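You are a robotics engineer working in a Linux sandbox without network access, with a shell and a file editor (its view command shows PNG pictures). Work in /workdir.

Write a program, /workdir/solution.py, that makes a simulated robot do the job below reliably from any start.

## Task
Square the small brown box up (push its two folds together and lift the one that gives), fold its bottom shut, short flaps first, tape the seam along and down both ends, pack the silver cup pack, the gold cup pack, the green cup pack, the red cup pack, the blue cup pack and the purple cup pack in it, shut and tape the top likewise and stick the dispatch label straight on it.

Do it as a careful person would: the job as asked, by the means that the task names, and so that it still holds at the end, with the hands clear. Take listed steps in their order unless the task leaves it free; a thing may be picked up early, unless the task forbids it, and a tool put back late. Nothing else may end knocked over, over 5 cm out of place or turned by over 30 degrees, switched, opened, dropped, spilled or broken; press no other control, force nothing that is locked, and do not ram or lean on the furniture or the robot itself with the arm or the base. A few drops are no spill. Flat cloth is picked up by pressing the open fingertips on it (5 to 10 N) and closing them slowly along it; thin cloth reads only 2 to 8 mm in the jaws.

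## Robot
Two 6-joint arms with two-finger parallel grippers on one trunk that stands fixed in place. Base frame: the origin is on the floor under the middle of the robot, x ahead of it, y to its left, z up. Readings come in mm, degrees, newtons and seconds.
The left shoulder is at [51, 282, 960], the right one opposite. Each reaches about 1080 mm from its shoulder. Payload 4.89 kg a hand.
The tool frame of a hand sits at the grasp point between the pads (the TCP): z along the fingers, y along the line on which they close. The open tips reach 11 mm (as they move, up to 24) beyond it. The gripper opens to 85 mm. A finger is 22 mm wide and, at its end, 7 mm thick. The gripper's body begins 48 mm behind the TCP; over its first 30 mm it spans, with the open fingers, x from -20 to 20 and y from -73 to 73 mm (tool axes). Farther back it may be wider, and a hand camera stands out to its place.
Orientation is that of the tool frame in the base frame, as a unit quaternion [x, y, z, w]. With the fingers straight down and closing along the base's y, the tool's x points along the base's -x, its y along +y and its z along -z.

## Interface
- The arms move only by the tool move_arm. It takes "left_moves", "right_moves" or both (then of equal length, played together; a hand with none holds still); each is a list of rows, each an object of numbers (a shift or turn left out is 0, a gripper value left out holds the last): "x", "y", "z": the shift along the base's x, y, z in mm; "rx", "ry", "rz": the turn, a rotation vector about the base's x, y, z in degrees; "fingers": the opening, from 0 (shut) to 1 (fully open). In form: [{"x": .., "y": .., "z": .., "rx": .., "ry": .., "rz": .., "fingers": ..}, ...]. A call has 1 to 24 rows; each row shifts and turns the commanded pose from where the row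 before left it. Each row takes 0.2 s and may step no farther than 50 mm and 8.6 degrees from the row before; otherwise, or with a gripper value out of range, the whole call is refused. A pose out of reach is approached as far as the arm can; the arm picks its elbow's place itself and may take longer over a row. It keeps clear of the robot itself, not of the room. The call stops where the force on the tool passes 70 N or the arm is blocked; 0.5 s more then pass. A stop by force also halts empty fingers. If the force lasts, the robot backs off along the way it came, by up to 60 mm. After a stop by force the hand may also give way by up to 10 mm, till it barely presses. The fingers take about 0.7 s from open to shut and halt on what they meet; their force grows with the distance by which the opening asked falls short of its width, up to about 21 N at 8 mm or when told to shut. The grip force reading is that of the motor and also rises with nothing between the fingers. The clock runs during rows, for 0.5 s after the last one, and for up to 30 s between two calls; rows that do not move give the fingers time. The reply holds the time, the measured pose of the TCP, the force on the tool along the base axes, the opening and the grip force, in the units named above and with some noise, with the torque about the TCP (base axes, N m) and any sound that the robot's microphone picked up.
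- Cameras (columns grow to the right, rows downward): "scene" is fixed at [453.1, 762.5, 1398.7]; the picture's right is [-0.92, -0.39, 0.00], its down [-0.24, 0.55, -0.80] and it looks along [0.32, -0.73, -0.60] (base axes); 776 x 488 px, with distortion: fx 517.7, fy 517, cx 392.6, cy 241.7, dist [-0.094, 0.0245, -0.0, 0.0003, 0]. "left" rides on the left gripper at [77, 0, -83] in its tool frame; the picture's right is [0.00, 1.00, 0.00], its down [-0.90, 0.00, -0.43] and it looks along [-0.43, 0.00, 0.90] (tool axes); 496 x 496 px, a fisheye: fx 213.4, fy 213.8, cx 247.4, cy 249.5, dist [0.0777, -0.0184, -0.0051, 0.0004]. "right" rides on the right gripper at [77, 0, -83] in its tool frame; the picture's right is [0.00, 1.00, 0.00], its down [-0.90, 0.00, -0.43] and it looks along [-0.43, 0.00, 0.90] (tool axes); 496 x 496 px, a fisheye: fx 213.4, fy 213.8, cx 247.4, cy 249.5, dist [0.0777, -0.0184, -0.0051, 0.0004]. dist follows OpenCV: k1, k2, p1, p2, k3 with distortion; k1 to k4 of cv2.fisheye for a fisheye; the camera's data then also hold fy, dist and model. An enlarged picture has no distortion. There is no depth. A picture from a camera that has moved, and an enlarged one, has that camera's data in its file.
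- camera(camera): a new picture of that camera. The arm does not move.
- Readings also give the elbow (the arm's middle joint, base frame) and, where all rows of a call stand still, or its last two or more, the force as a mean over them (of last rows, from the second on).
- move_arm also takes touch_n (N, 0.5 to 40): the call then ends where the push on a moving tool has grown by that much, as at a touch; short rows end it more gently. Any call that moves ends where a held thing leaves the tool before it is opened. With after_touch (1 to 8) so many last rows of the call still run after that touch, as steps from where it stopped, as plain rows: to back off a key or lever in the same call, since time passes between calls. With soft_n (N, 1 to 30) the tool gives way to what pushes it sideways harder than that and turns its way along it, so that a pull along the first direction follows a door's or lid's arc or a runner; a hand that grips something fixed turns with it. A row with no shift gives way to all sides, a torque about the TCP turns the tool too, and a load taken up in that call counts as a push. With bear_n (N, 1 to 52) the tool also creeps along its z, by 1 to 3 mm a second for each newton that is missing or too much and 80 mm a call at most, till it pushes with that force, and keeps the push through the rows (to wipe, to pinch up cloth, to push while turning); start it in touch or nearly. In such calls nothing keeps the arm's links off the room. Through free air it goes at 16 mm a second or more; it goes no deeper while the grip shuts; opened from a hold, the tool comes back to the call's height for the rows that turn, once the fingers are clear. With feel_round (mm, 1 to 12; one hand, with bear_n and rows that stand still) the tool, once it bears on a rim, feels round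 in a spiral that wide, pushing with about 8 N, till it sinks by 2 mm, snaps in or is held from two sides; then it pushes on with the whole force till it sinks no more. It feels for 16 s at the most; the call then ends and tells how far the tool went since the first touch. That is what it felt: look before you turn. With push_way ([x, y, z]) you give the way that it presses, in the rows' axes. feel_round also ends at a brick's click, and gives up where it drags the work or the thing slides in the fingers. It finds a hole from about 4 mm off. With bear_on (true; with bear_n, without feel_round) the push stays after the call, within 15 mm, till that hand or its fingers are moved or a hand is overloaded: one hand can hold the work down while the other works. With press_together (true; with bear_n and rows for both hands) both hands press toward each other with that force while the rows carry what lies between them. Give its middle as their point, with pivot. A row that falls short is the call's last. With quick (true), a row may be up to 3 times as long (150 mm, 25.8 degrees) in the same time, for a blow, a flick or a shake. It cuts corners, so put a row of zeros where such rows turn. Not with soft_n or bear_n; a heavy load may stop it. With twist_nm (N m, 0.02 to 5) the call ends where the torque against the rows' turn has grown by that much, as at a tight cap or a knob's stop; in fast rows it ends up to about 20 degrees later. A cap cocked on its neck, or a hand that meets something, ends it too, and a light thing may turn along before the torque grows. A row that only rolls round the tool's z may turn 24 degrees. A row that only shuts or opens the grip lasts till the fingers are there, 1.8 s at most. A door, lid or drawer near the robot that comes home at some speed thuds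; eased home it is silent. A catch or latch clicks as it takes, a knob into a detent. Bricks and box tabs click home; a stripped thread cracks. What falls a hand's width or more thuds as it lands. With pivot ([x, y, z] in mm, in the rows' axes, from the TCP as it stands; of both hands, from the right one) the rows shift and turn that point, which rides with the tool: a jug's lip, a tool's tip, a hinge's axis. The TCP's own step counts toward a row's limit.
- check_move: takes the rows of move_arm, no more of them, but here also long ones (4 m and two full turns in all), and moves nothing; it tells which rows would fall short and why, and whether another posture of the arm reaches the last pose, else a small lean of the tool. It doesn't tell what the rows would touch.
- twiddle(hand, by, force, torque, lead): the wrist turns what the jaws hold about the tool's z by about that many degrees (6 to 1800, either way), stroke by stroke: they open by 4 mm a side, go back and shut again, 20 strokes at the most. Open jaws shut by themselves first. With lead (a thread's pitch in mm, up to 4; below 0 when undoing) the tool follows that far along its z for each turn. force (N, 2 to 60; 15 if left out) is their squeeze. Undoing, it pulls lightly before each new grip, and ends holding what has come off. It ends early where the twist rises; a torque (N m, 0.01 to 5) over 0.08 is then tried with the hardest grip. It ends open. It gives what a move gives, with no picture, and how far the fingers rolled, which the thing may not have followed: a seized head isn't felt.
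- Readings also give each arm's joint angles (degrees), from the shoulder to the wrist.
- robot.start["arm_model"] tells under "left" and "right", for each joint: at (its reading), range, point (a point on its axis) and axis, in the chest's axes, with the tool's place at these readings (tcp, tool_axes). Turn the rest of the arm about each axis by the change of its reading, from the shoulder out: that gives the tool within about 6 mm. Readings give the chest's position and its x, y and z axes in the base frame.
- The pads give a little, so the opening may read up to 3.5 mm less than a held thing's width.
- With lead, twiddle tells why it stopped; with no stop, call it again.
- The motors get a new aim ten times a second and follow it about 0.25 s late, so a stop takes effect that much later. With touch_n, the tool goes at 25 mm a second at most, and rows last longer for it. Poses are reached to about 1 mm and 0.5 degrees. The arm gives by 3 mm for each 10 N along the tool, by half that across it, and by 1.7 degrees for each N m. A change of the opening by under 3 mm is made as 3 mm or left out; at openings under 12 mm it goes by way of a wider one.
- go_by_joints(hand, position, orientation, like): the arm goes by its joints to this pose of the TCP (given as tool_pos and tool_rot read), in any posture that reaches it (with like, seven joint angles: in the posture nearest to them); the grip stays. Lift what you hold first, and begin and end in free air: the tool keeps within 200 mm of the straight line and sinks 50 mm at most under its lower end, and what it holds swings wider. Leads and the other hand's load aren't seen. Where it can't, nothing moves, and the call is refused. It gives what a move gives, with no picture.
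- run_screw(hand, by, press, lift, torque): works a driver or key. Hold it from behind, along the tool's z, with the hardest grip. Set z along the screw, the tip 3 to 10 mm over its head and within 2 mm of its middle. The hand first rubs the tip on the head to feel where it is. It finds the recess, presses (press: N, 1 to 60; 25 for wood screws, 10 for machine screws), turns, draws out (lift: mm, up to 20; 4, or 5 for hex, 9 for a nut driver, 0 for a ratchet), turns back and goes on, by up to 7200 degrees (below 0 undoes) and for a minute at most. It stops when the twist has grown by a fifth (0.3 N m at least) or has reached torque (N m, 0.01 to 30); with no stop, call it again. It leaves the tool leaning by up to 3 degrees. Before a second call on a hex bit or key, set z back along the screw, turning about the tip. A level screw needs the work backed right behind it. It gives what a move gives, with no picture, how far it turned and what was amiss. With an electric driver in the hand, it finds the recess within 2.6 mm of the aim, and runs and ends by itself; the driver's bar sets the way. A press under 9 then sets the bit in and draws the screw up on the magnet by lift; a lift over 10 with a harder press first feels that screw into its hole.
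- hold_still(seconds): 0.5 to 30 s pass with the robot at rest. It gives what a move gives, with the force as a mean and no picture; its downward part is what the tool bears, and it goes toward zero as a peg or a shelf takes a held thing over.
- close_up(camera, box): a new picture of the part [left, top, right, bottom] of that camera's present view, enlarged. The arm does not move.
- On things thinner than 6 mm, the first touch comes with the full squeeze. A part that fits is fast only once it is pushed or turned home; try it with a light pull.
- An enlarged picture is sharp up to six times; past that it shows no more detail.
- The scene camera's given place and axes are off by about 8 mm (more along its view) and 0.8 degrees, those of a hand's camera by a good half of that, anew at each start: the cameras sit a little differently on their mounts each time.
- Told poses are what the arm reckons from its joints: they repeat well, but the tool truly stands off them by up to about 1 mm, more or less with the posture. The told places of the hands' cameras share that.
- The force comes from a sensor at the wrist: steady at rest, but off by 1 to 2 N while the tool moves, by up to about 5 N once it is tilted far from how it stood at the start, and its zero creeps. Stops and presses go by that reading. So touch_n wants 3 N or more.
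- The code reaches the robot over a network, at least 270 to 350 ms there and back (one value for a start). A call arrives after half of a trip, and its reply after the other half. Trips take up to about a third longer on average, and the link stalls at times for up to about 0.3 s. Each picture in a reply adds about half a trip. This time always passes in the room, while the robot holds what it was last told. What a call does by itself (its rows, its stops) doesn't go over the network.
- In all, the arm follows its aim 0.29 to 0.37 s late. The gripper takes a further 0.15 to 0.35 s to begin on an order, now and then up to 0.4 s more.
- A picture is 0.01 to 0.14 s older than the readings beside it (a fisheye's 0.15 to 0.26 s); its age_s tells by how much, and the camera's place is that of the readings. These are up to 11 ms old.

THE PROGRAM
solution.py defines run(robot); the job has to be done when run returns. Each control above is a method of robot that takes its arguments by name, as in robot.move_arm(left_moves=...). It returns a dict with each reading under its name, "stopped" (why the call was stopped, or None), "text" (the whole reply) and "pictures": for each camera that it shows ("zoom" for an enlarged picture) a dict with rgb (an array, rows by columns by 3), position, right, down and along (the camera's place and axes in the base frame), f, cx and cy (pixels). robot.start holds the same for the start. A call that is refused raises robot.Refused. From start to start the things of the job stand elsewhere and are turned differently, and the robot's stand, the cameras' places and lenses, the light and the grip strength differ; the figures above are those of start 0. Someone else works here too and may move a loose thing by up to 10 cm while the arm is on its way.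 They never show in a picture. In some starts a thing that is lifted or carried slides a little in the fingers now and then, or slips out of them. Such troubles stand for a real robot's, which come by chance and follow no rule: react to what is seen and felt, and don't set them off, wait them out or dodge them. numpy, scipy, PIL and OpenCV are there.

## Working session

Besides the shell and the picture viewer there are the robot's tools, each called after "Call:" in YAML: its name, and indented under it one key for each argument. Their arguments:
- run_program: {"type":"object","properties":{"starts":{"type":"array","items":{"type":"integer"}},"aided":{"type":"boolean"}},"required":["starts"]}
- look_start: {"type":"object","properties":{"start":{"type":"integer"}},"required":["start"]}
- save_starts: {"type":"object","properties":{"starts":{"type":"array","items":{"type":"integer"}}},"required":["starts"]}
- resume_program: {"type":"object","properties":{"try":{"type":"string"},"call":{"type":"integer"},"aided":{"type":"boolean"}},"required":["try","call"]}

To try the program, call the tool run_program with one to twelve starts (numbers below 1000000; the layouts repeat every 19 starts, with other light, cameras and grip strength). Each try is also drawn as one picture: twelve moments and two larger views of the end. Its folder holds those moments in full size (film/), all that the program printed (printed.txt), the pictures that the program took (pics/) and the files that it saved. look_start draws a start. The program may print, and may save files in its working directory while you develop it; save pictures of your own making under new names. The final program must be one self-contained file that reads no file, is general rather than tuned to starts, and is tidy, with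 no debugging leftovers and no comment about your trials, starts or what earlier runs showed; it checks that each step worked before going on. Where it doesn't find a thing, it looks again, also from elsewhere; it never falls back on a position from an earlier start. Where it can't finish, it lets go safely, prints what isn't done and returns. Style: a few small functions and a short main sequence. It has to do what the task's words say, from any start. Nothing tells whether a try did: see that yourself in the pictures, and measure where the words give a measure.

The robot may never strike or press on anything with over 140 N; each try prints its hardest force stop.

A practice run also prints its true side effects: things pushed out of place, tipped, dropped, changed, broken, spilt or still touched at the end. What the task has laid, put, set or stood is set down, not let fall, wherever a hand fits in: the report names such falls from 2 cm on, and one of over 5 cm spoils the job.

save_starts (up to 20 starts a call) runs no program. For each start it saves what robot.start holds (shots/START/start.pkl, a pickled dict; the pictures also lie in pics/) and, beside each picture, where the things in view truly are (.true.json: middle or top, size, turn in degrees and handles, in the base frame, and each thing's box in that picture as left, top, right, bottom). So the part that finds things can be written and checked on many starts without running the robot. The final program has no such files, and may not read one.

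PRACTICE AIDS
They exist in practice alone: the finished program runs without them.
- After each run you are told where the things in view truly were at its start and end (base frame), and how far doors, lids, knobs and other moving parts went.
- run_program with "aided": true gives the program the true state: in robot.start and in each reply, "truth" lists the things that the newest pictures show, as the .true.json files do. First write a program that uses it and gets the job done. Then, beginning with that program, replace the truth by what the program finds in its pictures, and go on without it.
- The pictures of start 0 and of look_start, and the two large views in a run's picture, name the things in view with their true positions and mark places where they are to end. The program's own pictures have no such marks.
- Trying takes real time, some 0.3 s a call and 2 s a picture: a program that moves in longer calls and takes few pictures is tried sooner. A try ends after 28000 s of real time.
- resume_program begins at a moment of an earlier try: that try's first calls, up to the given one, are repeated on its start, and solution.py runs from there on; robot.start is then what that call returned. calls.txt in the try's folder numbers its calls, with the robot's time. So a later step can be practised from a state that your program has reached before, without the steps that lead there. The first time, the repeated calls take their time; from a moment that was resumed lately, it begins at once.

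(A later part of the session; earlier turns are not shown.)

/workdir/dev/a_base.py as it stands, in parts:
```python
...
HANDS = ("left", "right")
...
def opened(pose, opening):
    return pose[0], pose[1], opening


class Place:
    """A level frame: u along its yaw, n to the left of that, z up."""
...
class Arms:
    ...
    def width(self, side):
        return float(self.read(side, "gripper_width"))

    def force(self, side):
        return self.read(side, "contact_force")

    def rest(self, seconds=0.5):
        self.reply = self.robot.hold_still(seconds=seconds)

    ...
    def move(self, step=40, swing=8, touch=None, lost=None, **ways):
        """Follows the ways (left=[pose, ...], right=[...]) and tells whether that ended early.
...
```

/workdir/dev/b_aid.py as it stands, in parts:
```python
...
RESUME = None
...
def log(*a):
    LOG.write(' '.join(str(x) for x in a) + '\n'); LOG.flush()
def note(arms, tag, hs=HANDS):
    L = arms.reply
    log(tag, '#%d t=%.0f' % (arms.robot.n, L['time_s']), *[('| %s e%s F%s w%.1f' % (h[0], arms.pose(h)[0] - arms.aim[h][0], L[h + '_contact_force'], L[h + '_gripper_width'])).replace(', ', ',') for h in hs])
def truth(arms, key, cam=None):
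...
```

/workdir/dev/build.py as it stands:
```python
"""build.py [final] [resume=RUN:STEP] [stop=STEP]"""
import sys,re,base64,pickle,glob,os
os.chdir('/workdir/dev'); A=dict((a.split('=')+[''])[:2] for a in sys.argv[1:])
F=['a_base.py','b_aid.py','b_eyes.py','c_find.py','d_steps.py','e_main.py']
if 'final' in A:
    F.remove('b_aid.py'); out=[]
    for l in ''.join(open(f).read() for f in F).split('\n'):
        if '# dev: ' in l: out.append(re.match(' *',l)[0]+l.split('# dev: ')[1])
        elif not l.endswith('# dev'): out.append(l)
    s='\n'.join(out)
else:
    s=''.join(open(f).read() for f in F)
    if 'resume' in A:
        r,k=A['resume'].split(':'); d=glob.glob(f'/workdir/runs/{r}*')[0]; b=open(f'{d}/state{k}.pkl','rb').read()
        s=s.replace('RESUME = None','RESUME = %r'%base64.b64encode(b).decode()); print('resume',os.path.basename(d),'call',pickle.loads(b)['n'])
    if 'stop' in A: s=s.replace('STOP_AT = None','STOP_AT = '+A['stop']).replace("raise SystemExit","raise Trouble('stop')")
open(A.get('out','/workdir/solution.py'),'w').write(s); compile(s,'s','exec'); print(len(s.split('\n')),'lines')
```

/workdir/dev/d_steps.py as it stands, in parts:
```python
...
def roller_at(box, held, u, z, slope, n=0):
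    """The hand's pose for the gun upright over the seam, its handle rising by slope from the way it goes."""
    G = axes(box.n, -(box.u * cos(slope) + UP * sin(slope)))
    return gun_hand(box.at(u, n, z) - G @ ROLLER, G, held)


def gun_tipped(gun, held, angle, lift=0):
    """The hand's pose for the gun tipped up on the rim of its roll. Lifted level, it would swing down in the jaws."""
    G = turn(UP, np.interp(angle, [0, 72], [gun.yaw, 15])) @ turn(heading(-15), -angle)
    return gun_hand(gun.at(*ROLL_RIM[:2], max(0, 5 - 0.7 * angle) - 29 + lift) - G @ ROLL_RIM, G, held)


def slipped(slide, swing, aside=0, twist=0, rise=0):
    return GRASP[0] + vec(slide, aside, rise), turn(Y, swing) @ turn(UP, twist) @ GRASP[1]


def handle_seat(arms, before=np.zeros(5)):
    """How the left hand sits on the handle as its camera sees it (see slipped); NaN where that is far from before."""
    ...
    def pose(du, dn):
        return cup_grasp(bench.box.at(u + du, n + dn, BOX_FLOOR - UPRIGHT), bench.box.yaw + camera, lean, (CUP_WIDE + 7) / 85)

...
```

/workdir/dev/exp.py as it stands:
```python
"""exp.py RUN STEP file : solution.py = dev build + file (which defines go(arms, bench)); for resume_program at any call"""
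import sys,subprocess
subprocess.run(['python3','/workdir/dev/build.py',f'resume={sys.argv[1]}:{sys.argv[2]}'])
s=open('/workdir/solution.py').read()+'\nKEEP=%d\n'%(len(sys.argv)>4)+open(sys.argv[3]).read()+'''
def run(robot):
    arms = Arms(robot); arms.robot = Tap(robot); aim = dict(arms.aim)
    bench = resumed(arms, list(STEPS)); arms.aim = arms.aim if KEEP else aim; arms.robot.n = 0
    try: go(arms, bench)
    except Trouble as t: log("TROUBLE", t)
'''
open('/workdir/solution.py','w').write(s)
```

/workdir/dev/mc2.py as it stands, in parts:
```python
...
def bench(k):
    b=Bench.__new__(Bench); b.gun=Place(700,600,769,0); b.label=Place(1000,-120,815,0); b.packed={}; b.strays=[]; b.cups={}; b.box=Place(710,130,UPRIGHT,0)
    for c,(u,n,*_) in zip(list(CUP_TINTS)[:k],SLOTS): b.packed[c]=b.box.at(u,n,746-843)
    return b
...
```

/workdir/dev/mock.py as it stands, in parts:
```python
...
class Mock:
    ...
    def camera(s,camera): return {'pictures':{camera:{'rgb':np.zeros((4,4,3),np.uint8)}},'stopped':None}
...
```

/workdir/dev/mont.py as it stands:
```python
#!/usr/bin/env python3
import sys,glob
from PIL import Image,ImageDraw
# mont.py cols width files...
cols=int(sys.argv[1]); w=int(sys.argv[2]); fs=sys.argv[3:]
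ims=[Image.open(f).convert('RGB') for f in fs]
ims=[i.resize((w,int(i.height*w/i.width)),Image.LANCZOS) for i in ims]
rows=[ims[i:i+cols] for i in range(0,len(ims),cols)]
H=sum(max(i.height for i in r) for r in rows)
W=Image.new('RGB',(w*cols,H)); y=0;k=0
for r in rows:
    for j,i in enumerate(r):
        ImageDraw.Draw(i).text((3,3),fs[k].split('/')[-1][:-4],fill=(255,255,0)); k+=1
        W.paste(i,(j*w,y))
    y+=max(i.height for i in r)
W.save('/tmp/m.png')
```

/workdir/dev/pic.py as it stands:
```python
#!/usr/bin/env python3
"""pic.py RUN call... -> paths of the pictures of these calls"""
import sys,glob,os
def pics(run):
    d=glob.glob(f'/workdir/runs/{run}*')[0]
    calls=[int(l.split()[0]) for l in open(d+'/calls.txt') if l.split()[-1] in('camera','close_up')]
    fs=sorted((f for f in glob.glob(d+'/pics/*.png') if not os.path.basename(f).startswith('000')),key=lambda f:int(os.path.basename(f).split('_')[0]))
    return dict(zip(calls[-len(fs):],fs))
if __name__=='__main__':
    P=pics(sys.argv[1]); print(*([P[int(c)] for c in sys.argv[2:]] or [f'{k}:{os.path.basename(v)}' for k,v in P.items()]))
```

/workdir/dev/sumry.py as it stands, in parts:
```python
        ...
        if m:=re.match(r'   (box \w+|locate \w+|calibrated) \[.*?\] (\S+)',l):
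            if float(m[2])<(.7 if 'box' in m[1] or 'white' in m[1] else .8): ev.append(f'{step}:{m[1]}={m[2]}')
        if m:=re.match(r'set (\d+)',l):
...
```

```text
truly, at the start (base frame, mm): small brown box middle [771.0, 325.0, 742.0], turned -97.0 degrees; silver cup pack middle [704.0, -60.0, 774.0], turned -145.0 degrees; small brown box inside top [727.0, 330.0, 833.0], turned -97.0 degrees; gold cup pack middle [789.0, -72.0, 774.0], turned -81.0 degrees; green cup pack middle [907.0, -69.0, 774.0], turned -82.0 degrees; red cup pack middle [712.0, -161.0, 774.0], turned -114.0 degrees; blue cup pack middle [815.0, -154.0, 774.0], turned 159.0 degrees; purple cup pack middle [895.0, -155.0, 774.0], turned 9.0 degrees; dispatch label middle [1019.0, -60.0, 815.0], turned -81.0 degrees; small brown box back bottom flap middle [654.0, 158.0, 752.0], turned to 0.0 degrees (shut 90.0, open 0.0); small brown box front bottom flap middle [675.0, 336.0, 742.0], turned to 0.0 degrees (shut 90.0, open 0.0); small brown box left bottom flap middle [684.0, 376.0, 749.0], turned to 0.0 degrees (shut 90.0, open 0.0); small brown box right bottom flap middle [653.0, 118.0, 745.0], turned to -0.0 degrees (shut 90.0, open 0.0); small brown box back wall middle [750.0, 147.0, 752.0], turned to 178.0 degrees (shut 90.0, open 0.0); small brown box left wall middle [776.0, 365.0, 749.0], turned to 2.0 degrees (shut 90.0, open 0.0)
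truly, at the end (base frame, mm): small brown box middle [652.0, 224.0, 792.0], turned 36.0 degrees; dispatch label middle [678.0, 180.0, 845.0], turned -54.0 degrees; small brown box left top flap middle [637.0, 100.0, 839.0], turned to 90.0 degrees (shut 90.0, open 0.0); small brown box front top flap middle [679.0, 187.0, 843.0], turned to 90.2 degrees (shut 90.0, open 0.0); small brown box left wall middle [600.0, 73.0, 792.0], turned to 89.1 degrees (shut 90.0, open 0.0); small brown box back top flap middle [735.0, 113.0, 843.0], turned to 90.2 degrees (shut 90.0, open 0.0); small brown box right top flap middle [777.0, 200.0, 837.0], turned to 93.2 degrees (shut 90.0, open 0.0); small brown box back wall middle [762.0, 76.0, 792.0], turned to 90.9 degrees (shut 90.0, open 0.0); small brown box right wall middle [814.0, 227.0, 792.0], turned to 89.1 degrees (shut 90.0, open 0.0); small brown box front bottom flap middle [679.0, 187.0, 742.0], turned to 90.0 degrees (shut 90.0, open 0.0)
truly, parts that move: small brown box back bottom flap turns from 90 (shut) to 0 (open) degrees: 0 at the start, 0 to 90.4 on the way, 90 at the end; small brown box front bottom flap turns from 90 (shut) to 0 (open) degrees: 0 at the start, 0 to 90.4 on the way, 90 at the end; small brown box left bottom flap turns from 90 (shut) to 0 (open) degrees: 0 at the start, -1.5 to 157.1 on the way, 90 at the end; small brown box right bottom flap turns from 90 (shut) to 0 (open) degrees: -0 at the start, -0.3 to 153.6 on the way, 89.7 at the end; small brown box back wall turns from 90 (shut) to 0 (open) degrees: 178 at the start, 45 to 178 on the way, 90.9 at the end; small brown box left wall turns from 90 (shut) to 0 (open) degrees: 2 at the start, 2 to 135 on the way, 89.1 at the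 end; small brown box left top flap turns from 90 (shut) to 0 (open) degrees: 0 at the start, 0 to 104.2 on the way, 90 at the end; small brown box back top flap turns from 90 (shut) to 0 (open) degrees: 0 at the start, 0 to 90.3 on the way, 90.2 at the end

start 124: the program ran to its end; ended at 1127 s after 513 calls; force stops 0; side effects: none; picture: runs/071_start124/film.png
truly, at the start (base frame, mm): small brown box middle [811.0, 244.0, 742.0], turned -106.0 degrees; silver cup pack middle [671.0, -139.0, 774.0], turned -7.0 degrees; small brown box inside top [768.0, 256.0, 833.0], turned -106.0 degrees; gold cup pack middle [897.0, -177.0, 774.0], turned -128.0 degrees; green cup pack middle [674.0, -264.0, 774.0], turned -154.0 degrees; red cup pack middle [906.0, -275.0, 774.0], turned -102.0 degrees; blue cup pack middle [803.0, -262.0, 774.0], turned -86.0 degrees; purple cup pack middle [769.0, -183.0, 774.0], turned 3.0 degrees; dispatch label middle [1019.0, -190.0, 815.0], turned -77.0 degrees; small brown box back bottom flap middle [668.0, 98.0, 752.0], turned to 0.0 degrees (shut 90.0, open 0.0); small brown box front bottom flap middle [718.0, 270.0, 742.0], turned to 0.0 degrees (shut 90.0, open 0.0); small brown box right bottom flap middle [661.0, 58.0, 745.0], turned to -0.0 degrees (shut 90.0, open 0.0); small brown box left bottom flap middle [733.0, 308.0, 749.0], turned to 0.0 degrees (shut 90.0, open 0.0); small brown box back wall middle [761.0, 71.0, 752.0], turned to 178.0 degrees (shut 90.0, open 0.0); small brown box right wall middle [749.0, 32.0, 745.0], turned to 2.0 degrees (shut 90.0, open 0.0)
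truly, at the end (base frame, mm): small brown box middle [653.0, 222.0, 792.0], turned 37.0 degrees; dispatch label middle [681.0, 175.0, 845.0], turned -53.0 degrees; small brown box left top flap middle [639.0, 96.0, 839.0], turned to 90.0 degrees (shut 90.0, open 0.0); small brown box front top flap middle [681.0, 185.0, 843.0], turned to 90.2 degrees (shut 90.0, open 0.0); small brown box left wall middle [603.0, 69.0, 792.0], turned to 90.2 degrees (shut 90.0, open 0.0); small brown box back top flap middle [735.0, 111.0, 843.0], turned to 90.2 degrees (shut 90.0, open 0.0); small brown box right top flap middle [777.0, 200.0, 836.0], turned to 94.4 degrees (shut 90.0, open 0.0); small brown box back wall middle [763.0, 74.0, 792.0], turned to 89.8 degrees (shut 90.0, open 0.0); red tape gun middle [818.0, 515.0, 769.0], turned -3.0 degrees
truly, parts that move: small brown box back bottom flap turns from 90 (shut) to 0 (open) degrees: 0 at the start, 0 to 90.5 on the way, 90 at the end; small brown box front bottom flap turns from 90 (shut) to 0 (open) degrees: 0 at the start, 0 to 90.4 on the way, 90 at the end; small brown box right bottom flap turns from 90 (shut) to 0 (open) degrees: -0 at the start, -0 to 153.7 on the way, 89.7 at the end; small brown box left bottom flap turns from 90 (shut) to 0 (open) degrees: 0 at the start, -1.9 to 157.2 on the way, 89.8 at the end; small brown box back wall turns from 90 (shut) to 0 (open) degrees: 178 at the start, 45 to 178 on the way, 89.8 at the end; small brown box right wall turns from 90 (shut) to 0 (open) degrees: 2 at the start, 2 to 135 on the way, 90.2 at the end; small brown box back top flap turns from 90 (shut) to 0 (open) degrees: 0 at the start, 0 to 90.3 on the way, 90.2 at the end; small brown box left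 wall turns from 90 (shut) to 0 (open) degrees: 2 at the start, 2 to 135 on the way, 90.2 at the end

start 125: the program ran to its end; ended at 1086 s after 515 calls; force stops 0; side effects: none; picture: runs/071_start125/film.png
truly, at the start (base frame, mm): silver cup pack middle [700.0, -181.0, 774.0], turned -50.0 degrees; small brown box inside top [684.0, 220.0, 833.0], turned -85.0 degrees; gold cup pack middle [794.0, -181.0, 774.0], turned -104.0 degrees; green cup pack middle [787.0, -273.0, 774.0], turned -151.0 degrees; red cup pack middle [695.0, -271.0, 774.0], turned 6.0 degrees; blue cup pack middle [876.0, -214.0, 774.0], turned -175.0 degrees; purple cup pack middle [886.0, -288.0, 774.0], turned -176.0 degrees; dispatch label middle [1004.0, -177.0, 815.0], turned -69.0 degrees; small brown box front bottom flap middle [632.0, 216.0, 742.0], turned to 0.0 degrees (shut 90.0, open 0.0); small brown box back bottom flap middle [648.0, 37.0, 752.0], turned to 0.0 degrees (shut 90.0, open 0.0); small brown box left bottom flap middle [632.0, 256.0, 749.0], turned to 0.0 degrees (shut 90.0, open 0.0); small brown box right bottom flap middle [656.0, -3.0, 745.0], turned to -0.0 degrees (shut 90.0, open 0.0); small brown box back wall middle [744.0, 45.0, 752.0], turned to 178.0 degrees (shut 90.0, open 0.0); small brown box left wall middle [724.0, 264.0, 749.0], turned to 2.0 degrees (shut 90.0, open 0.0); small brown box right wall middle [748.0, 5.0, 745.0], turned to 2.0 degrees (shut 90.0, open 0.0); small brown box front top flap middle [824.0, 233.0, 742.0], turned to 0.0 degrees (shut 90.0, open 0.0)
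truly, at the end (base frame, mm): small brown box middle [653.0, 223.0, 792.0], turned 36.0 degrees; dispatch label middle [683.0, 178.0, 845.0], turned -54.0 degrees; small brown box left top flap middle [639.0, 99.0, 839.0], turned to 90.0 degrees (shut 90.0, open 0.0); small brown box front top flap middle [680.0, 187.0, 843.0], turned to 90.2 degrees (shut 90.0, open 0.0); small brown box left wall middle [602.0, 72.0, 792.0], turned to 89.5 degrees (shut 90.0, open 0.0); small brown box back top flap middle [736.0, 113.0, 843.0], turned to 90.2 degrees (shut 90.0, open 0.0); small brown box right top flap middle [778.0, 201.0, 837.0], turned to 92.2 degrees (shut 90.0, open 0.0); small brown box back wall middle [763.0, 76.0, 792.0], turned to 90.5 degrees (shut 90.0, open 0.0); red tape gun middle [852.0, 523.0, 769.0], turned -24.0 degrees
truly, parts that move: small brown box front bottom flap turns from 90 (shut) to 0 (open) degrees: 0 at the start, 0 to 90.4 on the way, 90 at the end; small brown box back bottom flap turns from 90 (shut) to 0 (open) degrees: 0 at the start, 0 to 90.4 on the way, 90 at the end; small brown box left bottom flap turns from 90 (shut) to 0 (open) degrees: 0 at the start, -2.8 to 153.9 on the way, 90 at the end; small brown box right bottom flap turns from 90 (shut) to 0 (open) degrees: -0 at the start, -0.2 to 155.4 on the way, 89.7 at the end; small brown box back wall turns from 90 (shut) to 0 (open) degrees: 178 at the start, 45 to 178 on the way, 90.5 at the end; small brown box left wall turns from 90 (shut) to 0 (open) degrees: 2 at the start, 2 to 135 on the way, 89.5 at the end; small brown box right wall turns from 90 (shut) to 0 (open) degrees: 2 at the start, 2 to 135 on the way, 89.5 at the end; small brown box front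 top flap turns from 90 (shut) to 0 (open) degrees: 0 at the start, 0 to 90.4 on the way, 90.2 at the end

start 126: the program ran to its end; ended at 1088 s after 504 calls; force stops 0; side effects: none; picture: runs/071_start126/film.png
truly, at the start (base frame, mm): small brown box middle [762.0, 245.0, 742.0], turned -68.0 degrees; silver cup pack middle [670.0, -156.0, 774.0], turned -97.0 degrees; small brown box inside top [720.0, 229.0, 833.0], turned -68.0 degrees; gold cup pack middle [761.0, -145.0, 774.0], turned -101.0 degrees; green cup pack middle [864.0, -121.0, 774.0], turned 147.0 degrees; red cup pack middle [691.0, -241.0, 774.0], turned 31.0 degrees; blue cup pack middle [778.0, -228.0, 774.0], turned -166.0 degrees; purple cup pack middle [888.0, -278.0, 774.0], turned -91.0 degrees; dispatch label middle [1037.0, -180.0, 815.0], turned -62.0 degrees; small brown box left bottom flap middle [661.0, 249.0, 749.0], turned to 0.0 degrees (shut 90.0, open 0.0); small brown box front bottom flap middle [672.0, 210.0, 742.0], turned to 0.0 degrees (shut 90.0, open 0.0); small brown box left wall middle [747.0, 283.0, 749.0], turned to 2.0 degrees (shut 90.0, open 0.0)
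truly, at the end (base frame, mm): small brown box middle [652.0, 223.0, 792.0], turned 36.0 degrees; dispatch label middle [681.0, 177.0, 845.0], turned -54.0 degrees; small brown box left top flap middle [637.0, 99.0, 839.0], turned to 89.9 degrees (shut 90.0, open 0.0); small brown box front top flap middle [679.0, 186.0, 843.0], turned to 90.2 degrees (shut 90.0, open 0.0); small brown box left wall middle [601.0, 71.0, 792.0], turned to 89.3 degrees (shut 90.0, open 0.0); small brown box back top flap middle [735.0, 112.0, 843.0], turned to 90.2 degrees (shut 90.0, open 0.0); small brown box right top flap middle [777.0, 199.0, 837.0], turned to 92.8 degrees (shut 90.0, open 0.0); small brown box back wall middle [762.0, 75.0, 792.0], turned to 90.7 degrees (shut 90.0, open 0.0); small brown box right wall middle [814.0, 226.0, 792.0], turned to 89.3 degrees (shut 90.0, open 0.0)
truly, parts that move: small brown box left bottom flap turns from 90 (shut) to 0 (open) degrees: 0 at the start, -1.4 to 154.3 on the way, 90 at the end; small brown box front bottom flap turns from 90 (shut) to 0 (open) degrees: 0 at the start, 0 to 90.4 on the way, 90 at the end; small brown box left wall turns from 90 (shut) to 0 (open) degrees: 2 at the start, 2 to 135 on the way, 89.3 at the end; small brown box back bottom flap turns from 90 (shut) to 0 (open) degrees: 0 at the start, 0 to 90.4 on the way, 90 at the end; small brown box right bottom flap turns from 90 (shut) to 0 (open) degrees: -0 at the start, -0 to 155.7 on the way, 89.8 at the end; small brown box left top flap turns from 90 (shut) to 0 (open) degrees: 0 at the start, 0 to 104.2 on the way, 89.9 at the end; small brown box back wall turns from 90 (shut) to 0 (open) degrees: 178 at the start, 45 to 178 on the way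, 90.7 at the end; small brown box back top flap turns from 90 (shut) to 0 (open) degrees: 0 at the start, 0 to 90.3 on the way, 90.2 at the end

start 127: the program ran to its end; ended at 1191 s after 550 calls; force stops 0; side effects: none; picture: runs/071_start127/film.png
truly, at the start (base frame, mm): small brown box middle [811.0, 254.0, 742.0], turned -101.0 degrees; silver cup pack middle [647.0, -120.0, 774.0], turned -156.0 degrees; small brown box inside top [767.0, 263.0, 833.0], turned -101.0 degrees; gold cup pack middle [787.0, -117.0, 774.0], turned 142.0 degrees; green cup pack middle [882.0, -278.0, 774.0], turned -168.0 degrees; red cup pack middle [679.0, -233.0, 774.0], turned -51.0 degrees; blue cup pack middle [773.0, -232.0, 774.0], turned -74.0 degrees; purple cup pack middle [945.0, -40.0, 774.0], turned 83.0 degrees; dispatch label middle [993.0, -183.0, 815.0], turned -79.0 degrees; small brown box back bottom flap middle [683.0, 95.0, 752.0], turned to 0.0 degrees (shut 90.0, open 0.0); small brown box front bottom flap middle [716.0, 272.0, 742.0], turned to 0.0 degrees (shut 90.0, open 0.0); small brown box left bottom flap middle [727.0, 311.0, 749.0], turned to 0.0 degrees (shut 90.0, open 0.0); small brown box back wall middle [777.0, 78.0, 752.0], turned to 178.0 degrees (shut 90.0, open 0.0); small brown box left wall middle [818.0, 294.0, 749.0], turned to 2.0 degrees (shut 90.0, open 0.0); small brown box back top flap middle [872.0, 60.0, 752.0], turned to 0.0 degrees (shut 90.0, open 0.0); small brown box front top flap middle [905.0, 236.0, 742.0], turned to 0.0 degrees (shut 90.0, open 0.0)
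truly, at the end (base frame, mm): small brown box middle [653.0, 222.0, 792.0], turned 37.0 degrees; dispatch label middle [678.0, 175.0, 845.0], turned -53.0 degrees; small brown box left top flap middle [638.0, 96.0, 839.0], turned to 90.0 degrees (shut 90.0, open 0.0); small brown box front top flap middle [680.0, 185.0, 843.0], turned to 90.2 degrees (shut 90.0, open 0.0); small brown box left wall middle [601.0, 69.0, 792.0], turned to 90.6 degrees (shut 90.0, open 0.0); small brown box back top flap middle [734.0, 110.0, 843.0], turned to 90.2 degrees (shut 90.0, open 0.0); small brown box right top flap middle [776.0, 200.0, 836.0], turned to 93.6 degrees (shut 90.0, open 0.0); small brown box back wall middle [761.0, 73.0, 792.0], turned to 89.4 degrees (shut 90.0, open 0.0); small brown box right wall middle [813.0, 226.0, 792.0], turned to 90.6 degrees (shut 90.0, open 0.0); red tape gun middle [851.0, 525.0, 769.0], turned -20.0 degrees
truly, parts that move: small brown box back bottom flap turns from 90 (shut) to 0 (open) degrees: 0 at the start, 0 to 90.4 on the way, 90 at the end; small brown box front bottom flap turns from 90 (shut) to 0 (open) degrees: 0 at the start, 0 to 90.4 on the way, 90 at the end; small brown box left bottom flap turns from 90 (shut) to 0 (open) degrees: 0 at the start, -1.8 to 154.7 on the way, 90 at the end; small brown box back wall turns from 90 (shut) to 0 (open) degrees: 178 at the start, 45 to 178 on the way, 89.4 at the end; small brown box left wall turns from 90 (shut) to 0 (open) degrees: 2 at the start, 2 to 135 on the way, 90.6 at the end; small brown box back top flap turns from 90 (shut) to 0 (open) degrees: 0 at the start, 0 to 90.3 on the way, 90.2 at the end; small brown box front top flap turns from 90 (shut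) to 0 (open) degrees: 0 at the start, 0 to 90.4 on the way, 90.2 at the end; small brown box right bottom flap turns from 90 (shut) to 0 (open) degrees: -0 at the start, -0.4 to 155.5 on the way, 89.7 at the end

start 128: the program ran to its end; ended at 1074 s after 508 calls; force stops 0; side effects: none; picture: runs/071_start128/film.png
truly, at the start (base frame, mm): small brown box middle [761.0, 327.0, 742.0], turned -94.0 degrees; silver cup pack middle [669.0, -92.0, 774.0], turned -117.0 degrees; small brown box inside top [716.0, 331.0, 833.0], turned -94.0 degrees; gold cup pack middle [780.0, -52.0, 774.0], turned -3.0 degrees; green cup pack middle [853.0, -52.0, 774.0], turned 92.0 degrees; red cup pack middle [633.0, -219.0, 774.0], turned -159.0 degrees; blue cup pack middle [715.0, -174.0, 774.0], turned -1.0 degrees; purple cup pack middle [892.0, -247.0, 774.0], turned 12.0 degrees; dispatch label middle [961.0, -125.0, 815.0], turned -66.0 degrees; small brown box front bottom flap middle [665.0, 334.0, 742.0], turned to 0.0 degrees (shut 90.0, open 0.0); small brown box left bottom flap middle [672.0, 374.0, 749.0], turned to 0.0 degrees (shut 90.0, open 0.0); small brown box back bottom flap middle [651.0, 155.0, 752.0], turned to 0.0 degrees (shut 90.0, open 0.0); small brown box left wall middle [764.0, 367.0, 749.0], turned to 2.0 degrees (shut 90.0, open 0.0); small brown box right bottom flap middle [652.0, 115.0, 745.0], turned to -0.0 degrees (shut 90.0, open 0.0); small brown box back wall middle [747.0, 148.0, 752.0], turned to 178.0 degrees (shut 90.0, open 0.0); small brown box right wall middle [744.0, 108.0, 745.0], turned to 2.0 degrees (shut 90.0, open 0.0)
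truly, at the end (base frame, mm): small brown box middle [656.0, 222.0, 792.0], turned 36.0 degrees; dispatch label middle [681.0, 176.0, 845.0], turned -54.0 degrees; small brown box left top flap middle [640.0, 96.0, 839.0], turned to 90.0 degrees (shut 90.0, open 0.0); small brown box front top flap middle [683.0, 185.0, 843.0], turned to 90.2 degrees (shut 90.0, open 0.0); small brown box left wall middle [602.0, 70.0, 792.0], turned to 90.7 degrees (shut 90.0, open 0.0); small brown box back top flap middle [735.0, 109.0, 843.0], turned to 90.2 degrees (shut 90.0, open 0.0); small brown box right top flap middle [778.0, 199.0, 837.0], turned to 93.1 degrees (shut 90.0, open 0.0); small brown box back wall middle [762.0, 72.0, 792.0], turned to 89.3 degrees (shut 90.0, open 0.0); small brown box right wall middle [816.0, 225.0, 792.0], turned to 90.7 degrees (shut 90.0, open 0.0)
truly, parts that move: small brown box front bottom flap turns from 90 (shut) to 0 (open) degrees: 0 at the start, 0 to 90.4 on the way, 90 at the end; small brown box left bottom flap turns from 90 (shut) to 0 (open) degrees: 0 at the start, -0.1 to 154.2 on the way, 90 at the end; small brown box back bottom flap turns from 90 (shut) to 0 (open) degrees: 0 at the start, 0 to 90.4 on the way, 90 at the end; small brown box left wall turns from 90 (shut) to 0 (open) degrees: 2 at the start, 2 to 135 on the way, 90.7 at the end; small brown box right bottom flap turns from 90 (shut) to 0 (open) degrees: -0 at the start, -0.7 to 155 on the way, 89.7 at the end; small brown box back wall turns from 90 (shut) to 0 (open) degrees: 178 at the start, 45 to 178 on the way, 89.3 at the end; small brown box right wall turns from 90 (shut) to 0 (open) degrees: 2 at the start, 2 to 135 on the way, 90.7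 at the end; small brown box left top flap turns from 90 (shut) to 0 (open) degrees: 0 at the start, 0 to 104.8 on the way, 90 at the end
```

```bash
cd /workdir/dev; sed -i "s/'white' in m\[1\] else .8/'white' in m[1] else .5 if 'brown' in m[1] else .8/" sumry.py; python3 sumry.py 071 | cut -c1-250; for s in 106 119; do echo "--- $s"; sed -n '/STEP 3/,$p' /workdir/runs/071_start$s/log.txt | cut -c1-135; done
```

```text
start106 20.3 r TROUBLE the tape does not hold the flaps
start118 34.5 r 4:slip204 5:slip226 5:slip265 5:slip266 5:slip267 5:slip268 5:slip269 5:slip289 5:slip290 5:slip291 5:slip330 5:slip331 5:slip332 5:slip333 5:slip334 L
start119 43.5 r TROUBLE stopped in row 16 (left hand): the force on the tool passed its limit at 78 N (the readings are from after the stop); the commanded pose is now the measured one
start120 24.6 r L
start121 32.8 r L
start122 23.2 r L
start123 27.9 r close0.12 L
start124 31.9 r close0.24 L
start125 25.6 r close0.23 L
start126 42.7 r r 5:slip235 5:slip236 5:slip294 5:slip295 5:slip296 L
start127 24.7 r 3:slip135 onroll 5:slip277 5:THUD277 L
start128 37.1 r close0.13 close0.68 L
--- 106
== STEP 3 tape the bottom #123 t=266
   locate red [762.6 546.  -26.1] 1.0
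   locate red [761.7 545.7 -26. ] 1.0
     T#129 red tape gun [854.0, 521.0, 769.0] -26.0 0 [[762.0, 546.0, 769.0]]
   seat [ 0.2  0.1 -0.2 -0.3 -0.3] 0.9 grip 20.9 true h[ 0.3 -0.   0.6] c[0.4 0.6 0.6] swing 0.0
tipped #134 t=287 | l e[-0.1  0.7  1.6] F[-1.9,2.1,2.3] w21.8
   seat [ 0.1 -0.5 -0.  -0.2 -1. ] 0.8 grip 20.7 true h[ 1.1 -0.4  2.4] c[1. 0. 0.] swing -1.4
   seat [ 0.2 -0.6 -0.4 -0.4 -0.7] 0.82 grip 21.0 true h[ 0.8 -0.7  2.1] c[ 0.8 -0.1 -0.5] swing -1.6
   feel -3 2.8
   ! #146 move_arm 309.3 heard: rip
   feel 0 4.3
   ! #149 move_arm 316.1 heard: rip
roll [-135.5   18.   110. ] #149 t=316 | l e[ 0.5 -0.7  0.3] F[-1.9,1.6,-3.8] w21.8
   feel -3 7.9
roll [-100.    12.3  105. ] #155 t=326 | l e[-0.3  0.1  2.1] F[-2.8,1.4,4.3] w21.8
   ! #158 move_arm 335.9 heard: snap
roll [120.   12.3  42. ] #159 t=341 | l e[ 0.9  0.3 -0.3] F[-1.7,2.5,-1.4] w21.8
roll [150   2  35] #160 t=345 | l e[1.1 0.2 0.1] F[-0.6,2.4,-3.2] w21.8
   feel -3 2.4
   ! #165 move_arm 351.9 heard: rip
   feel 0 3.3
   feel 3 4.3
roll [127.8 -25.8  35. ] #170 t=358 | l e[2.4 1.1 0.7] F[2.6,4.7,-2.3] w24.1
   seat [-1.2 -2.5  0.4  4.8 -1.1] 0.63 grip 20.4 true h[2.4 3.9 4.6] c[ 4.4 -3.8  0.5] swing -2.5
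   ! #173 move_arm 364.9 heard: rip, snap
roll [128.8 -25.8  50. ] #173 t=365 | l e[0.7 0.9 0.8] F[3.2,5.3,-1.5] w25.2
   seat [-3.4 -1.2 -0.5 -1.  -0.8] 0.89 grip 20.3 true h[ 4.3 -0.4  2.6] c[3.6 0.4 1.2] swing -0.9
   box standing_shape [697.5 149.2  37.1 214.6] 0.72
     T#187 bbf=54 bw=88 fbf=54 lbf=93 lw=92 rbf=95 rw=92 | in [697.0, 150.0, 926.0] -143.0 | front [642.0, 223.0, 881.0] -143.0 90
TROUBLE the tape does not hold the flaps
     T#188 bbf=54 bw=88 fbf=54 lbf=93 lw=92 rbf=95 rtf=-0 rw=92 | in [697.0, 150.0, 926.0] -143.0 | front [642.0, 223.0, 881.0] -143.0 
--- 119
== STEP 3 tape the bottom #123 t=267
   locate red [668.3 546.9 -16.9] 1.0
   locate red [668.1 546.2 -16.7] 1.0
     T#129 red tape gun [763.0, 537.0, 769.0] -17.0 0 [[669.0, 547.0, 769.0]]
   seat [-0.2 -0.3  1.5 -0.3 -1.5] 0.89 grip 44.0 true h[ 1.3 -0.5  0. ] c[ 0.6 -0.4 -0.2] swing -0.1
tipped #134 t=288 | l e[0.2 0.5 0.8] F[-0.9,-0.4,0.3] w22.0
   seat [-1.1  0.6 -0.3  0.  -1.3] 0.95 grip 43.9 true h[ 1.   0.  -1.1] c[ 0.4 -0.8  0.5] swing 1.0
   seat [-1.3  0.7 -0.3  0.  -1.7] 0.94 grip 44.0 true h[ 0.9 -0.5 -1.2] c[ 1.  -0.2  1. ] swing 1.3
   feel -3 1.0
   feel 0 2.8
   ! #148 move_arm 313.2 heard: rip
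   feel 3 4.4
   ! #151 move_arm 320.1 heard: rip
roll [-132.6   18.   110. ] #151 t=320 | l e[0.1 0.6 0.5] F[-1.1,-0.9,-3.9] w22.0
   feel -3 2.4
   ! #156 move_arm 327.2 heard: rip
   feel 0 6.5
   ! #159 move_arm 332.1 heard: rip
roll [-100.     8.3  105. ] #159 t=332 | l e[-0.2  0.1  1.7] F[-1.0,-1.8,3.2] w22.0
   ! #162 move_arm 342.9 heard: rip, rip, rip
   ! #163 move_arm 347.5 heard: rip, rip
roll [120.    8.3  42. ] #163 t=348 | l e[0.1 0.7 0.2] F[-0.7,0.3,-0.9] w22.4
roll [150   2  35] #164 t=352 | l e[1.5 1.4 0.5] F[-1.5,0.4,-3.9] w22.0
   ! #167 move_arm 356.2 heard: rip
   feel -3 6.9
   ! #170 move_arm 360.5 heard: rip
roll [137.3 -35.3  35. ] #170 t=360 | l e[2.9 3.9 1.1] F[5.5,5.0,-2.3] w22.4
   seat [-2.2  2.  -0.5  1.2 -1.2] 0.93 grip 43.5 true h[ 0.6  0.7 -2.1] c[ 0.6 -0.6  1.2] swing 2.0
   ! #173 move_arm 367.1 heard: rip, snap
roll [138.3 -35.3  50. ] #173 t=367 | l e[ 0.9  1.3 -0.5] F[6.8,6.3,-4.3] w22.8
   ! #179 move_arm 388.9 stopped in row 16 (left hand): the force on the tool passed its limit at 78 N (the reading
TROUBLE stopped in row 16 (left hand): the force on the tool passed its limit at 78 N (the readings are from after the stop); the comma
     T#181 bbf=90 bw=89 fbf=90 lbf=93 rbf=92 rw=91 | in [705.0, 148.0, 926.0] -143.0 | front [650.0, 222.0, 881.0] -143.0 90
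   ! #182 move_arm 392.1 stopped in row 3 (left hand): the force on the tool changed by as much as was asked; the c
```

```bash
cd /workdir/dev; sed -n '173,184p' /workdir/runs/071_start119/calls.txt | tr '\n' ';'; cat > /tmp/g1.py <<'E'
def go(arms, bench):
    r = arms.robot
    arms.aim = {h: arms.pose(h) for h in HANDS}; arms.aim['left'] = opened(arms.aim['left'], 0)
    log(arms.pose('left')[0], arms.width('left'), arms.force('left'), r.start['left_joint angles'])
    handle_seat(arms); truth(arms, 'gun'); r.camera(camera='scene'); truth(arms, 'gun')
    box = bench.box; place = Place(668.1, 546.2, 769, -16.7); held = slipped(-1.1, 1.0)
    for a, l in ((72, 45), (72, 20), (72, 0), (64, 0), (55, 0), (46, 0), (38, 0), (29, 0), (20, 0), (13, 0), (7, 0), (0, 0)):
        s = arms.move(left=[gun_tipped(place, held, a, l)], step=5, swing=4, touch=20); arms.rest(); note(arms, 'a %d %d' % (a, l), ['left'])
        if s or (a, l) == (72, 0): handle_seat(arms); r.camera(camera='scene'); truth(arms, 'gun')
        if s: break
E
python3 exp.py 071_start119 3 /tmp/g1.py
```

```text
173 367.1 s move_arm;174 368.8 s move_arm;175 371.7 s move_arm;176 376.1 s move_arm;177 380.6 s move_arm;178 384.8 s move_arm;179 388.9 s move_arm;180 390.3 s move_arm;181 390.6 s camera;182 392.1 s move_arm;183 394.2 s move_arm;184 398.6 s move_arm;resume 071_start119 call 123
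1592 lines
```

Call:
resume_program:
  try: "071_start119"
  call: 177
  aided: true

```text
start 119: the program ran to its end; ended at 421 s after 30 calls; force stops 0; side effects: cups carton back bottom is still touched; cups tape gun is still touched; picture: runs/072_start119/film.png
truly, at the start (base frame, mm): small brown box middle [752.0, 251.0, 742.0], turned -90.0 degrees; silver cup pack middle [703.0, -103.0, 774.0], turned -166.0 degrees; small brown box inside top [707.0, 251.0, 833.0], turned -90.0 degrees; gold cup pack middle [838.0, -208.0, 774.0], turned 6.0 degrees; green cup pack middle [844.0, -101.0, 774.0], turned -126.0 degrees; red cup pack middle [675.0, -177.0, 774.0], turned -2.0 degrees; blue cup pack middle [740.0, -262.0, 774.0], turned -75.0 degrees; purple cup pack middle [838.0, -293.0, 774.0], turned -32.0 degrees; dispatch label middle [1008.0, -129.0, 815.0], turned -85.0 degrees; small brown box front bottom flap middle [655.0, 250.0, 742.0], turned to 0.0 degrees (shut 90.0, open 0.0); small brown box left bottom flap middle [659.0, 290.0, 749.0], turned to 0.0 degrees (shut 90.0, open 0.0); small brown box back bottom flap middle [657.0, 70.0, 752.0], turned to 0.0 degrees (shut 90.0, open 0.0); small brown box left wall middle [751.0, 291.0, 749.0], turned to 2.0 degrees (shut 90.0, open 0.0); small brown box back wall middle [753.0, 71.0, 752.0], turned to 178.0 degrees (shut 90.0, open 0.0); small brown box left top flap middle [844.0, 292.0, 749.0], turned to 0.0 degrees (shut 90.0, open 0.0); small brown box front top flap middle [848.0, 252.0, 742.0], turned to 0.0 degrees (shut 90.0, open 0.0)
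truly, at the end (base frame, mm): small brown box middle [649.0, 222.0, 881.0], turned -143.0 degrees; silver cup pack middle [703.0, -103.0, 774.0], turned -166.0 degrees; small brown box inside top [704.0, 148.0, 926.0], turned -143.0 degrees; red cup pack middle [675.0, -177.0, 774.0], turned -2.0 degrees; blue cup pack middle [740.0, -262.0, 774.0], turned -75.0 degrees; dispatch label middle [1008.0, -129.0, 815.0], turned -85.0 degrees; small brown box back bottom flap middle [733.0, 113.0, 932.0], turned to 90.4 degrees (shut 90.0, open 0.0); red tape gun middle [762.0, 536.0, 770.0], turned -16.0 degrees; small brown box back wall middle [760.0, 76.0, 881.0], turned to 89.2 degrees (shut 90.0, open 0.0); small brown box right bottom flap middle [635.0, 98.0, 926.0], turned to 92.5 degrees (shut 90.0, open 0.0); small brown box front bottom flap middle [676.0, 185.0, 932.0], turned to 90.2 degrees (shut 90.0, open 0.0); small brown box left bottom flap middle [774.0, 200.0, 926.0], turned to 93.3 degrees (shut 90.0, open 0.0); small brown box right wall middle [599.0, 70.0, 881.0], turned to 90.8 degrees (shut 90.0, open 0.0); small brown box back top flap middle [760.0, 77.0, 785.0], turned to 0.9 degrees (shut 90.0, open 0.0); small brown box left wall middle [811.0, 227.0, 881.0], turned to 90.8 degrees (shut 90.0, open 0.0); small brown box right top flap middle [599.0, 71.0, 789.0], turned to -0.0 degrees (shut 90.0, open 0.0)
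truly, parts that move: small brown box front bottom flap turns from 90 (shut) to 0 (open) degrees: 0 at the start, 0 to 90.4 on the way, 90.2 at the end; small brown box left bottom flap turns from 90 (shut) to 0 (open) degrees: 0 at the start, -1.5 to 155.5 on the way, 93.3 at the end; small brown box back bottom flap turns from 90 (shut) to 0 (open) degrees: 0 at the start, 0 to 90.4 on the way, 90.4 at the end; small brown box left wall turns from 90 (shut) to 0 (open) degrees: 2 at the start, 2 to 135 on the way, 90.8 at the end; small brown box back wall turns from 90 (shut) to 0 (open) degrees: 178 at the start, 45 to 178 on the way, 89.2 at the end; small brown box left top flap turns from 90 (shut) to 0 (open) degrees: 0 at the start, 0 to 0 on the way, -0 at the end; small brown box front top flap turns from 90 (shut) to 0 (open) degrees: 0 at the start, 0 to 0.8 on the way, 0.7 at the end; small brown box back top flap turns from 90 (shut) to 0 (open) degrees: 0 at the start, 0 to 0.9 on the way, 0.9 at the end
```

```bash
cd /workdir/dev; cut -c1-150 /workdir/runs/072_start119/log.txt; cat > /tmp/g1.py <<'E'
def go(arms, bench):
    r = arms.robot; box = bench.box; held = slipped(0, -0.7)
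    s = pickle.loads(base64.b64decode(RESUME))
    arms.aim = {h: arms.pose(h) for h in HANDS}; arms.aim['left'] = opened(arms.aim['left'], 0)
    arms.rest(); note(arms, 'start'); r.camera(camera='right'); truth(arms, 'box'); truth(arms, 'gun')
    for u, z, s in ((-122, 21, 108), (-122, 18, 108), (-122, 15, 108), (-122, 12, 108), (-122, 9, 108), (-122, 7, 108), (-122, 21, 108)):
        arms.move(left=[roller_at(box, held, u, z, s)], step=4, swing=4); arms.rest(); note(arms, 'z %d' % z, ['left'])
        if z in (21, 12): r.camera(camera='right'); r.camera(camera='left'); truth(arms, 'box')
E
python3 exp.py 071_start106 3 /tmp/g1.py
```

```text
[755.8 572.8 887.5] 22.0 [-0.9 -0.3 -4. ] [-41.9, 40.6, 0.0, 90.4, 106.9, 26.1, -20.6]
   seat [ 0.4  1.6 -0.7  0.4  0.7] 0.88 grip 43.4 true h[ 0.9  1.  -2.3] c[ 0.8 -0.5  1.8] swing 2.5
     T#2 red tape gun [793.0, 580.0, 860.0] 7.0 72 [[708.0, 564.0, 899.0]]
     T#3 red tape gun [793.0, 580.0, 860.0] 7.0 72 [[708.0, 564.0, 899.0]]
a 72 45 #5 t=385 | l e[ 0.2 -0.3 -0.7] F[-1.1,-0.4,-3.3] w22.0
a 72 20 #7 t=389 | l e[ 0.  -0.5 -0.3] F[-1.4,-0.3,-3.6] w22.0
a 72 0 #9 t=392 | l e[-0.2 -0.4  0. ] F[-0.9,0.4,-3.1] w22.0
   seat [ 0.2  1.6 -0.3  0.4  0.3] 0.87 grip 44.3 true h[ 1.1  0.9 -2. ] c[ 0.8 -0.2  2. ] swing 2.4
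     T#12 red tape gun [795.0, 581.0, 816.0] 5.0 72 [[709.0, 567.0, 853.0]]
a 64 0 #14 t=397 | l e[ 0.1  1.  -0.3] F[-0.4,0.1,-1.9] w22.0
a 55 0 #16 t=400 | l e[-0.1  1.  -0.1] F[-0.9,-0.2,-2.4] w22.0
a 46 0 #18 t=403 | l e[0.  0.8 0.7] F[0.2,0.0,-1.8] w22.0
a 38 0 #20 t=406 | l e[-0.4  0.4  0.5] F[-0.7,0.0,-2.7] w22.0
a 29 0 #22 t=409 | l e[0.2 0.2 0.5] F[0.2,-0.2,-2.0] w22.0
a 20 0 #24 t=413 | l e[ 0.3 -0.  -0.3] F[0.1,-0.8,-2.1] w22.0
a 13 0 #26 t=416 | l e[ 0.6  0.2 -0.7] F[-0.9,-1.6,-1.8] w22.0
a 7 0 #28 t=418 | l e[0.2 0.5 0.3] F[-0.1,-0.5,-0.5] w22.0
a 0 0 #30 t=421 | l e[-0.  -0.   2.4] F[-0.9,-1.6,3.5] w22.0
resume 071_start106 call 123
1592 lines
```

Call:
resume_program:
  try: "071_start106"
  call: 149
  aided: true

```text
start 106: the program ran to its end; ended at 340 s after 22 calls; force stops 0; side effects: cups carton back bottom is still touched; cups carton front bottom is still touched; cups tape gun is still touched; picture: runs/073_start106/film.png
truly, at the start (base frame, mm): small brown box middle [728.0, 224.0, 742.0], turned -85.0 degrees; silver cup pack middle [700.0, -181.0, 774.0], turned -50.0 degrees; small brown box inside top [684.0, 220.0, 833.0], turned -85.0 degrees; gold cup pack middle [794.0, -181.0, 774.0], turned -104.0 degrees; green cup pack middle [787.0, -273.0, 774.0], turned -151.0 degrees; red cup pack middle [695.0, -271.0, 774.0], turned 6.0 degrees; blue cup pack middle [876.0, -214.0, 774.0], turned -175.0 degrees; purple cup pack middle [886.0, -288.0, 774.0], turned -176.0 degrees; dispatch label middle [1004.0, -177.0, 815.0], turned -69.0 degrees; small brown box left bottom flap middle [632.0, 256.0, 749.0], turned to 0.0 degrees (shut 90.0, open 0.0); small brown box front bottom flap middle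 [632.0, 216.0, 742.0], turned to 0.0 degrees (shut 90.0, open 0.0); small brown box left wall middle [724.0, 264.0, 749.0], turned to 2.0 degrees (shut 90.0, open 0.0); small brown box back bottom flap middle [648.0, 37.0, 752.0], turned to 0.0 degrees (shut 90.0, open 0.0); small brown box right bottom flap middle [656.0, -3.0, 745.0], turned to -0.0 degrees (shut 90.0, open 0.0); small brown box back wall middle [744.0, 45.0, 752.0], turned to 178.0 degrees (shut 90.0, open 0.0); small brown box left top flap middle [816.0, 273.0, 749.0], turned to 0.0 degrees (shut 90.0, open 0.0)
truly, at the end (base frame, mm): small brown box middle [651.0, 226.0, 881.0], turned -143.0 degrees; silver cup pack middle [700.0, -181.0, 774.0], turned -50.0 degrees; small brown box inside top [706.0, 153.0, 926.0], turned -143.0 degrees; green cup pack middle [787.0, -273.0, 774.0], turned -151.0 degrees; red cup pack middle [695.0, -271.0, 774.0], turned 6.0 degrees; dispatch label middle [1004.0, -177.0, 815.0], turned -69.0 degrees; small brown box left bottom flap middle [774.0, 204.0, 925.0], turned to 94.0 degrees (shut 90.0, open 0.0); small brown box front bottom flap middle [678.0, 189.0, 932.0], turned to 90.4 degrees (shut 90.0, open 0.0); small brown box back bottom flap middle [732.0, 114.0, 932.0], turned to 90.5 degrees (shut 90.0, open 0.0); red tape gun middle [535.0, 21.0, 1067.0], turned 19.0 degrees; small brown box left wall middle [811.0, 231.0, 881.0], turned to 89.4 degrees (shut 90.0, open 0.0); small brown box back wall middle [759.0, 78.0, 881.0], turned to 90.6 degrees (shut 90.0, open 0.0); small brown box right bottom flap middle [636.0, 100.0, 924.0], turned to 95.1 degrees (shut 90.0, open 0.0); small brown box right wall middle [600.0, 73.0, 881.0],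 turned to 89.4 degrees (shut 90.0, open 0.0); small brown box left top flap middle [811.0, 231.0, 789.0], turned to -0.0 degrees (shut 90.0, open 0.0); small brown box front top flap middle [651.0, 226.0, 785.0], turned to 0.9 degrees (shut 90.0, open 0.0)
truly, parts that move: small brown box left bottom flap turns from 90 (shut) to 0 (open) degrees: 0 at the start, -2.1 to 155.5 on the way, 94 at the end; small brown box front bottom flap turns from 90 (shut) to 0 (open) degrees: 0 at the start, -0.3 to 90.5 on the way, 90.4 at the end; small brown box left wall turns from 90 (shut) to 0 (open) degrees: 2 at the start, 2 to 135 on the way, 89.4 at the end; small brown box back bottom flap turns from 90 (shut) to 0 (open) degrees: 0 at the start, 0 to 90.5 on the way, 90.5 at the end; small brown box right bottom flap turns from 90 (shut) to 0 (open) degrees: -0 at the start, -0.4 to 158.2 on the way, 95.1 at the end; small brown box back wall turns from 90 (shut) to 0 (open) degrees: 178 at the start, 45 to 178 on the way, 90.6 at the end; small brown box left top flap turns from 90 (shut) to 0 (open) degrees: 0 at the start, 0 to 0 on the way, -0 at the end; small brown box back top flap turns from 90 (shut) to 0 (open) degrees: 0 at the start, 0 to 1.2 on the way, 0.4 at the end
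```

```bash
cd /workdir/dev; cut -c1-150 /workdir/runs/073_start106/log.txt;  python3 mont.py 2 600 $(python3 pic.py 073_start106 5 6)
```

```text
start #1 t=318 | l e[ 0.  -0.1  0. ] F[-1.6,1.7,-4.1] w21.8 | r e[0. 0. 0.] F[0.7,-0.6,10.0] w85.8
     T#2 bbf=90 bw=91 fbf=90 lbf=93 ltf=-0 lw=89 | in [706.0, 153.0, 926.0] -143.0 | front [651.0, 226.0, 881.0] -143.0 90
     T#2 red tape gun [519.0, 11.0, 1066.0] 34.0 91 [[506.0, 4.0, 1160.0]]
z 21 #4 t=322 | l e[-0.4 -0.  -0. ] F[-2.1,2.1,-4.0] w21.8
     T#6 bbf=90 bw=91 fbf=90 lbf=93 ltf=-0 lw=89 rbf=95 | in [706.0, 153.0, 926.0] -143.0 | front [651.0, 226.0, 881.0] -143.0 90
z 18 #8 t=325 | l e[-0.4 -0.1  0.4] F[-1.5,2.0,-3.4] w21.8
z 15 #10 t=327 | l e[-1.  -0.   1.7] F[-1.9,1.2,1.3] w21.8
z 12 #12 t=330 | l e[-0.8  0.4  2.8] F[-2.5,0.7,4.6] w22.6
     T#14 bbf=90 bw=91 fbf=90 lbf=94 lw=89 rbf=95 | in [706.0, 152.0, 926.0] -143.0 | front [651.0, 226.0, 881.0] -143.0 90
z 9 #16 t=333 | l e[-1.   0.6  3.9] F[-2.0,0.1,6.3] w22.6
z 7 #18 t=336 | l e[-0.7  0.6  3.6] F[-2.3,0.0,6.0] w23.3
   ! #19 move_arm 337.6 heard: rip
z 21 #20 t=339 | l e[-0.5 -0.5  0.4] F[-1.7,2.3,-4.6] w21.8
     T#22 bbf=90 bw=91 fbf=90 lbf=94 lw=89 rbf=95 | in [706.0, 153.0, 926.0] -143.0 | front [651.0, 226.0, 881.0] -143.0 90Traceback (most recent call last):
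  File "/workdir/dev/pic.py", line 10, in <module>
    P=pics(sys.argv[1]); print(*([P[int(c)] for c in sys.argv[2:]] or [f'{k}:{os.path.basename(v)}' for k,v in P.items()]))
                                  ~^^^^^^^^
KeyError: 5
Traceback (most recent call last):
AttributeError: '_idat' object has no attribute 'fileno'

During handling of the above exception, another exception occurred:

Traceback (most recent call last):
  File "/workdir/dev/mont.py", line 16, in <module>
    W.save('/tmp/m.png')
    ~~~~~~^^^^^^^^^^^^^^
ValueError: cannot write empty image
```

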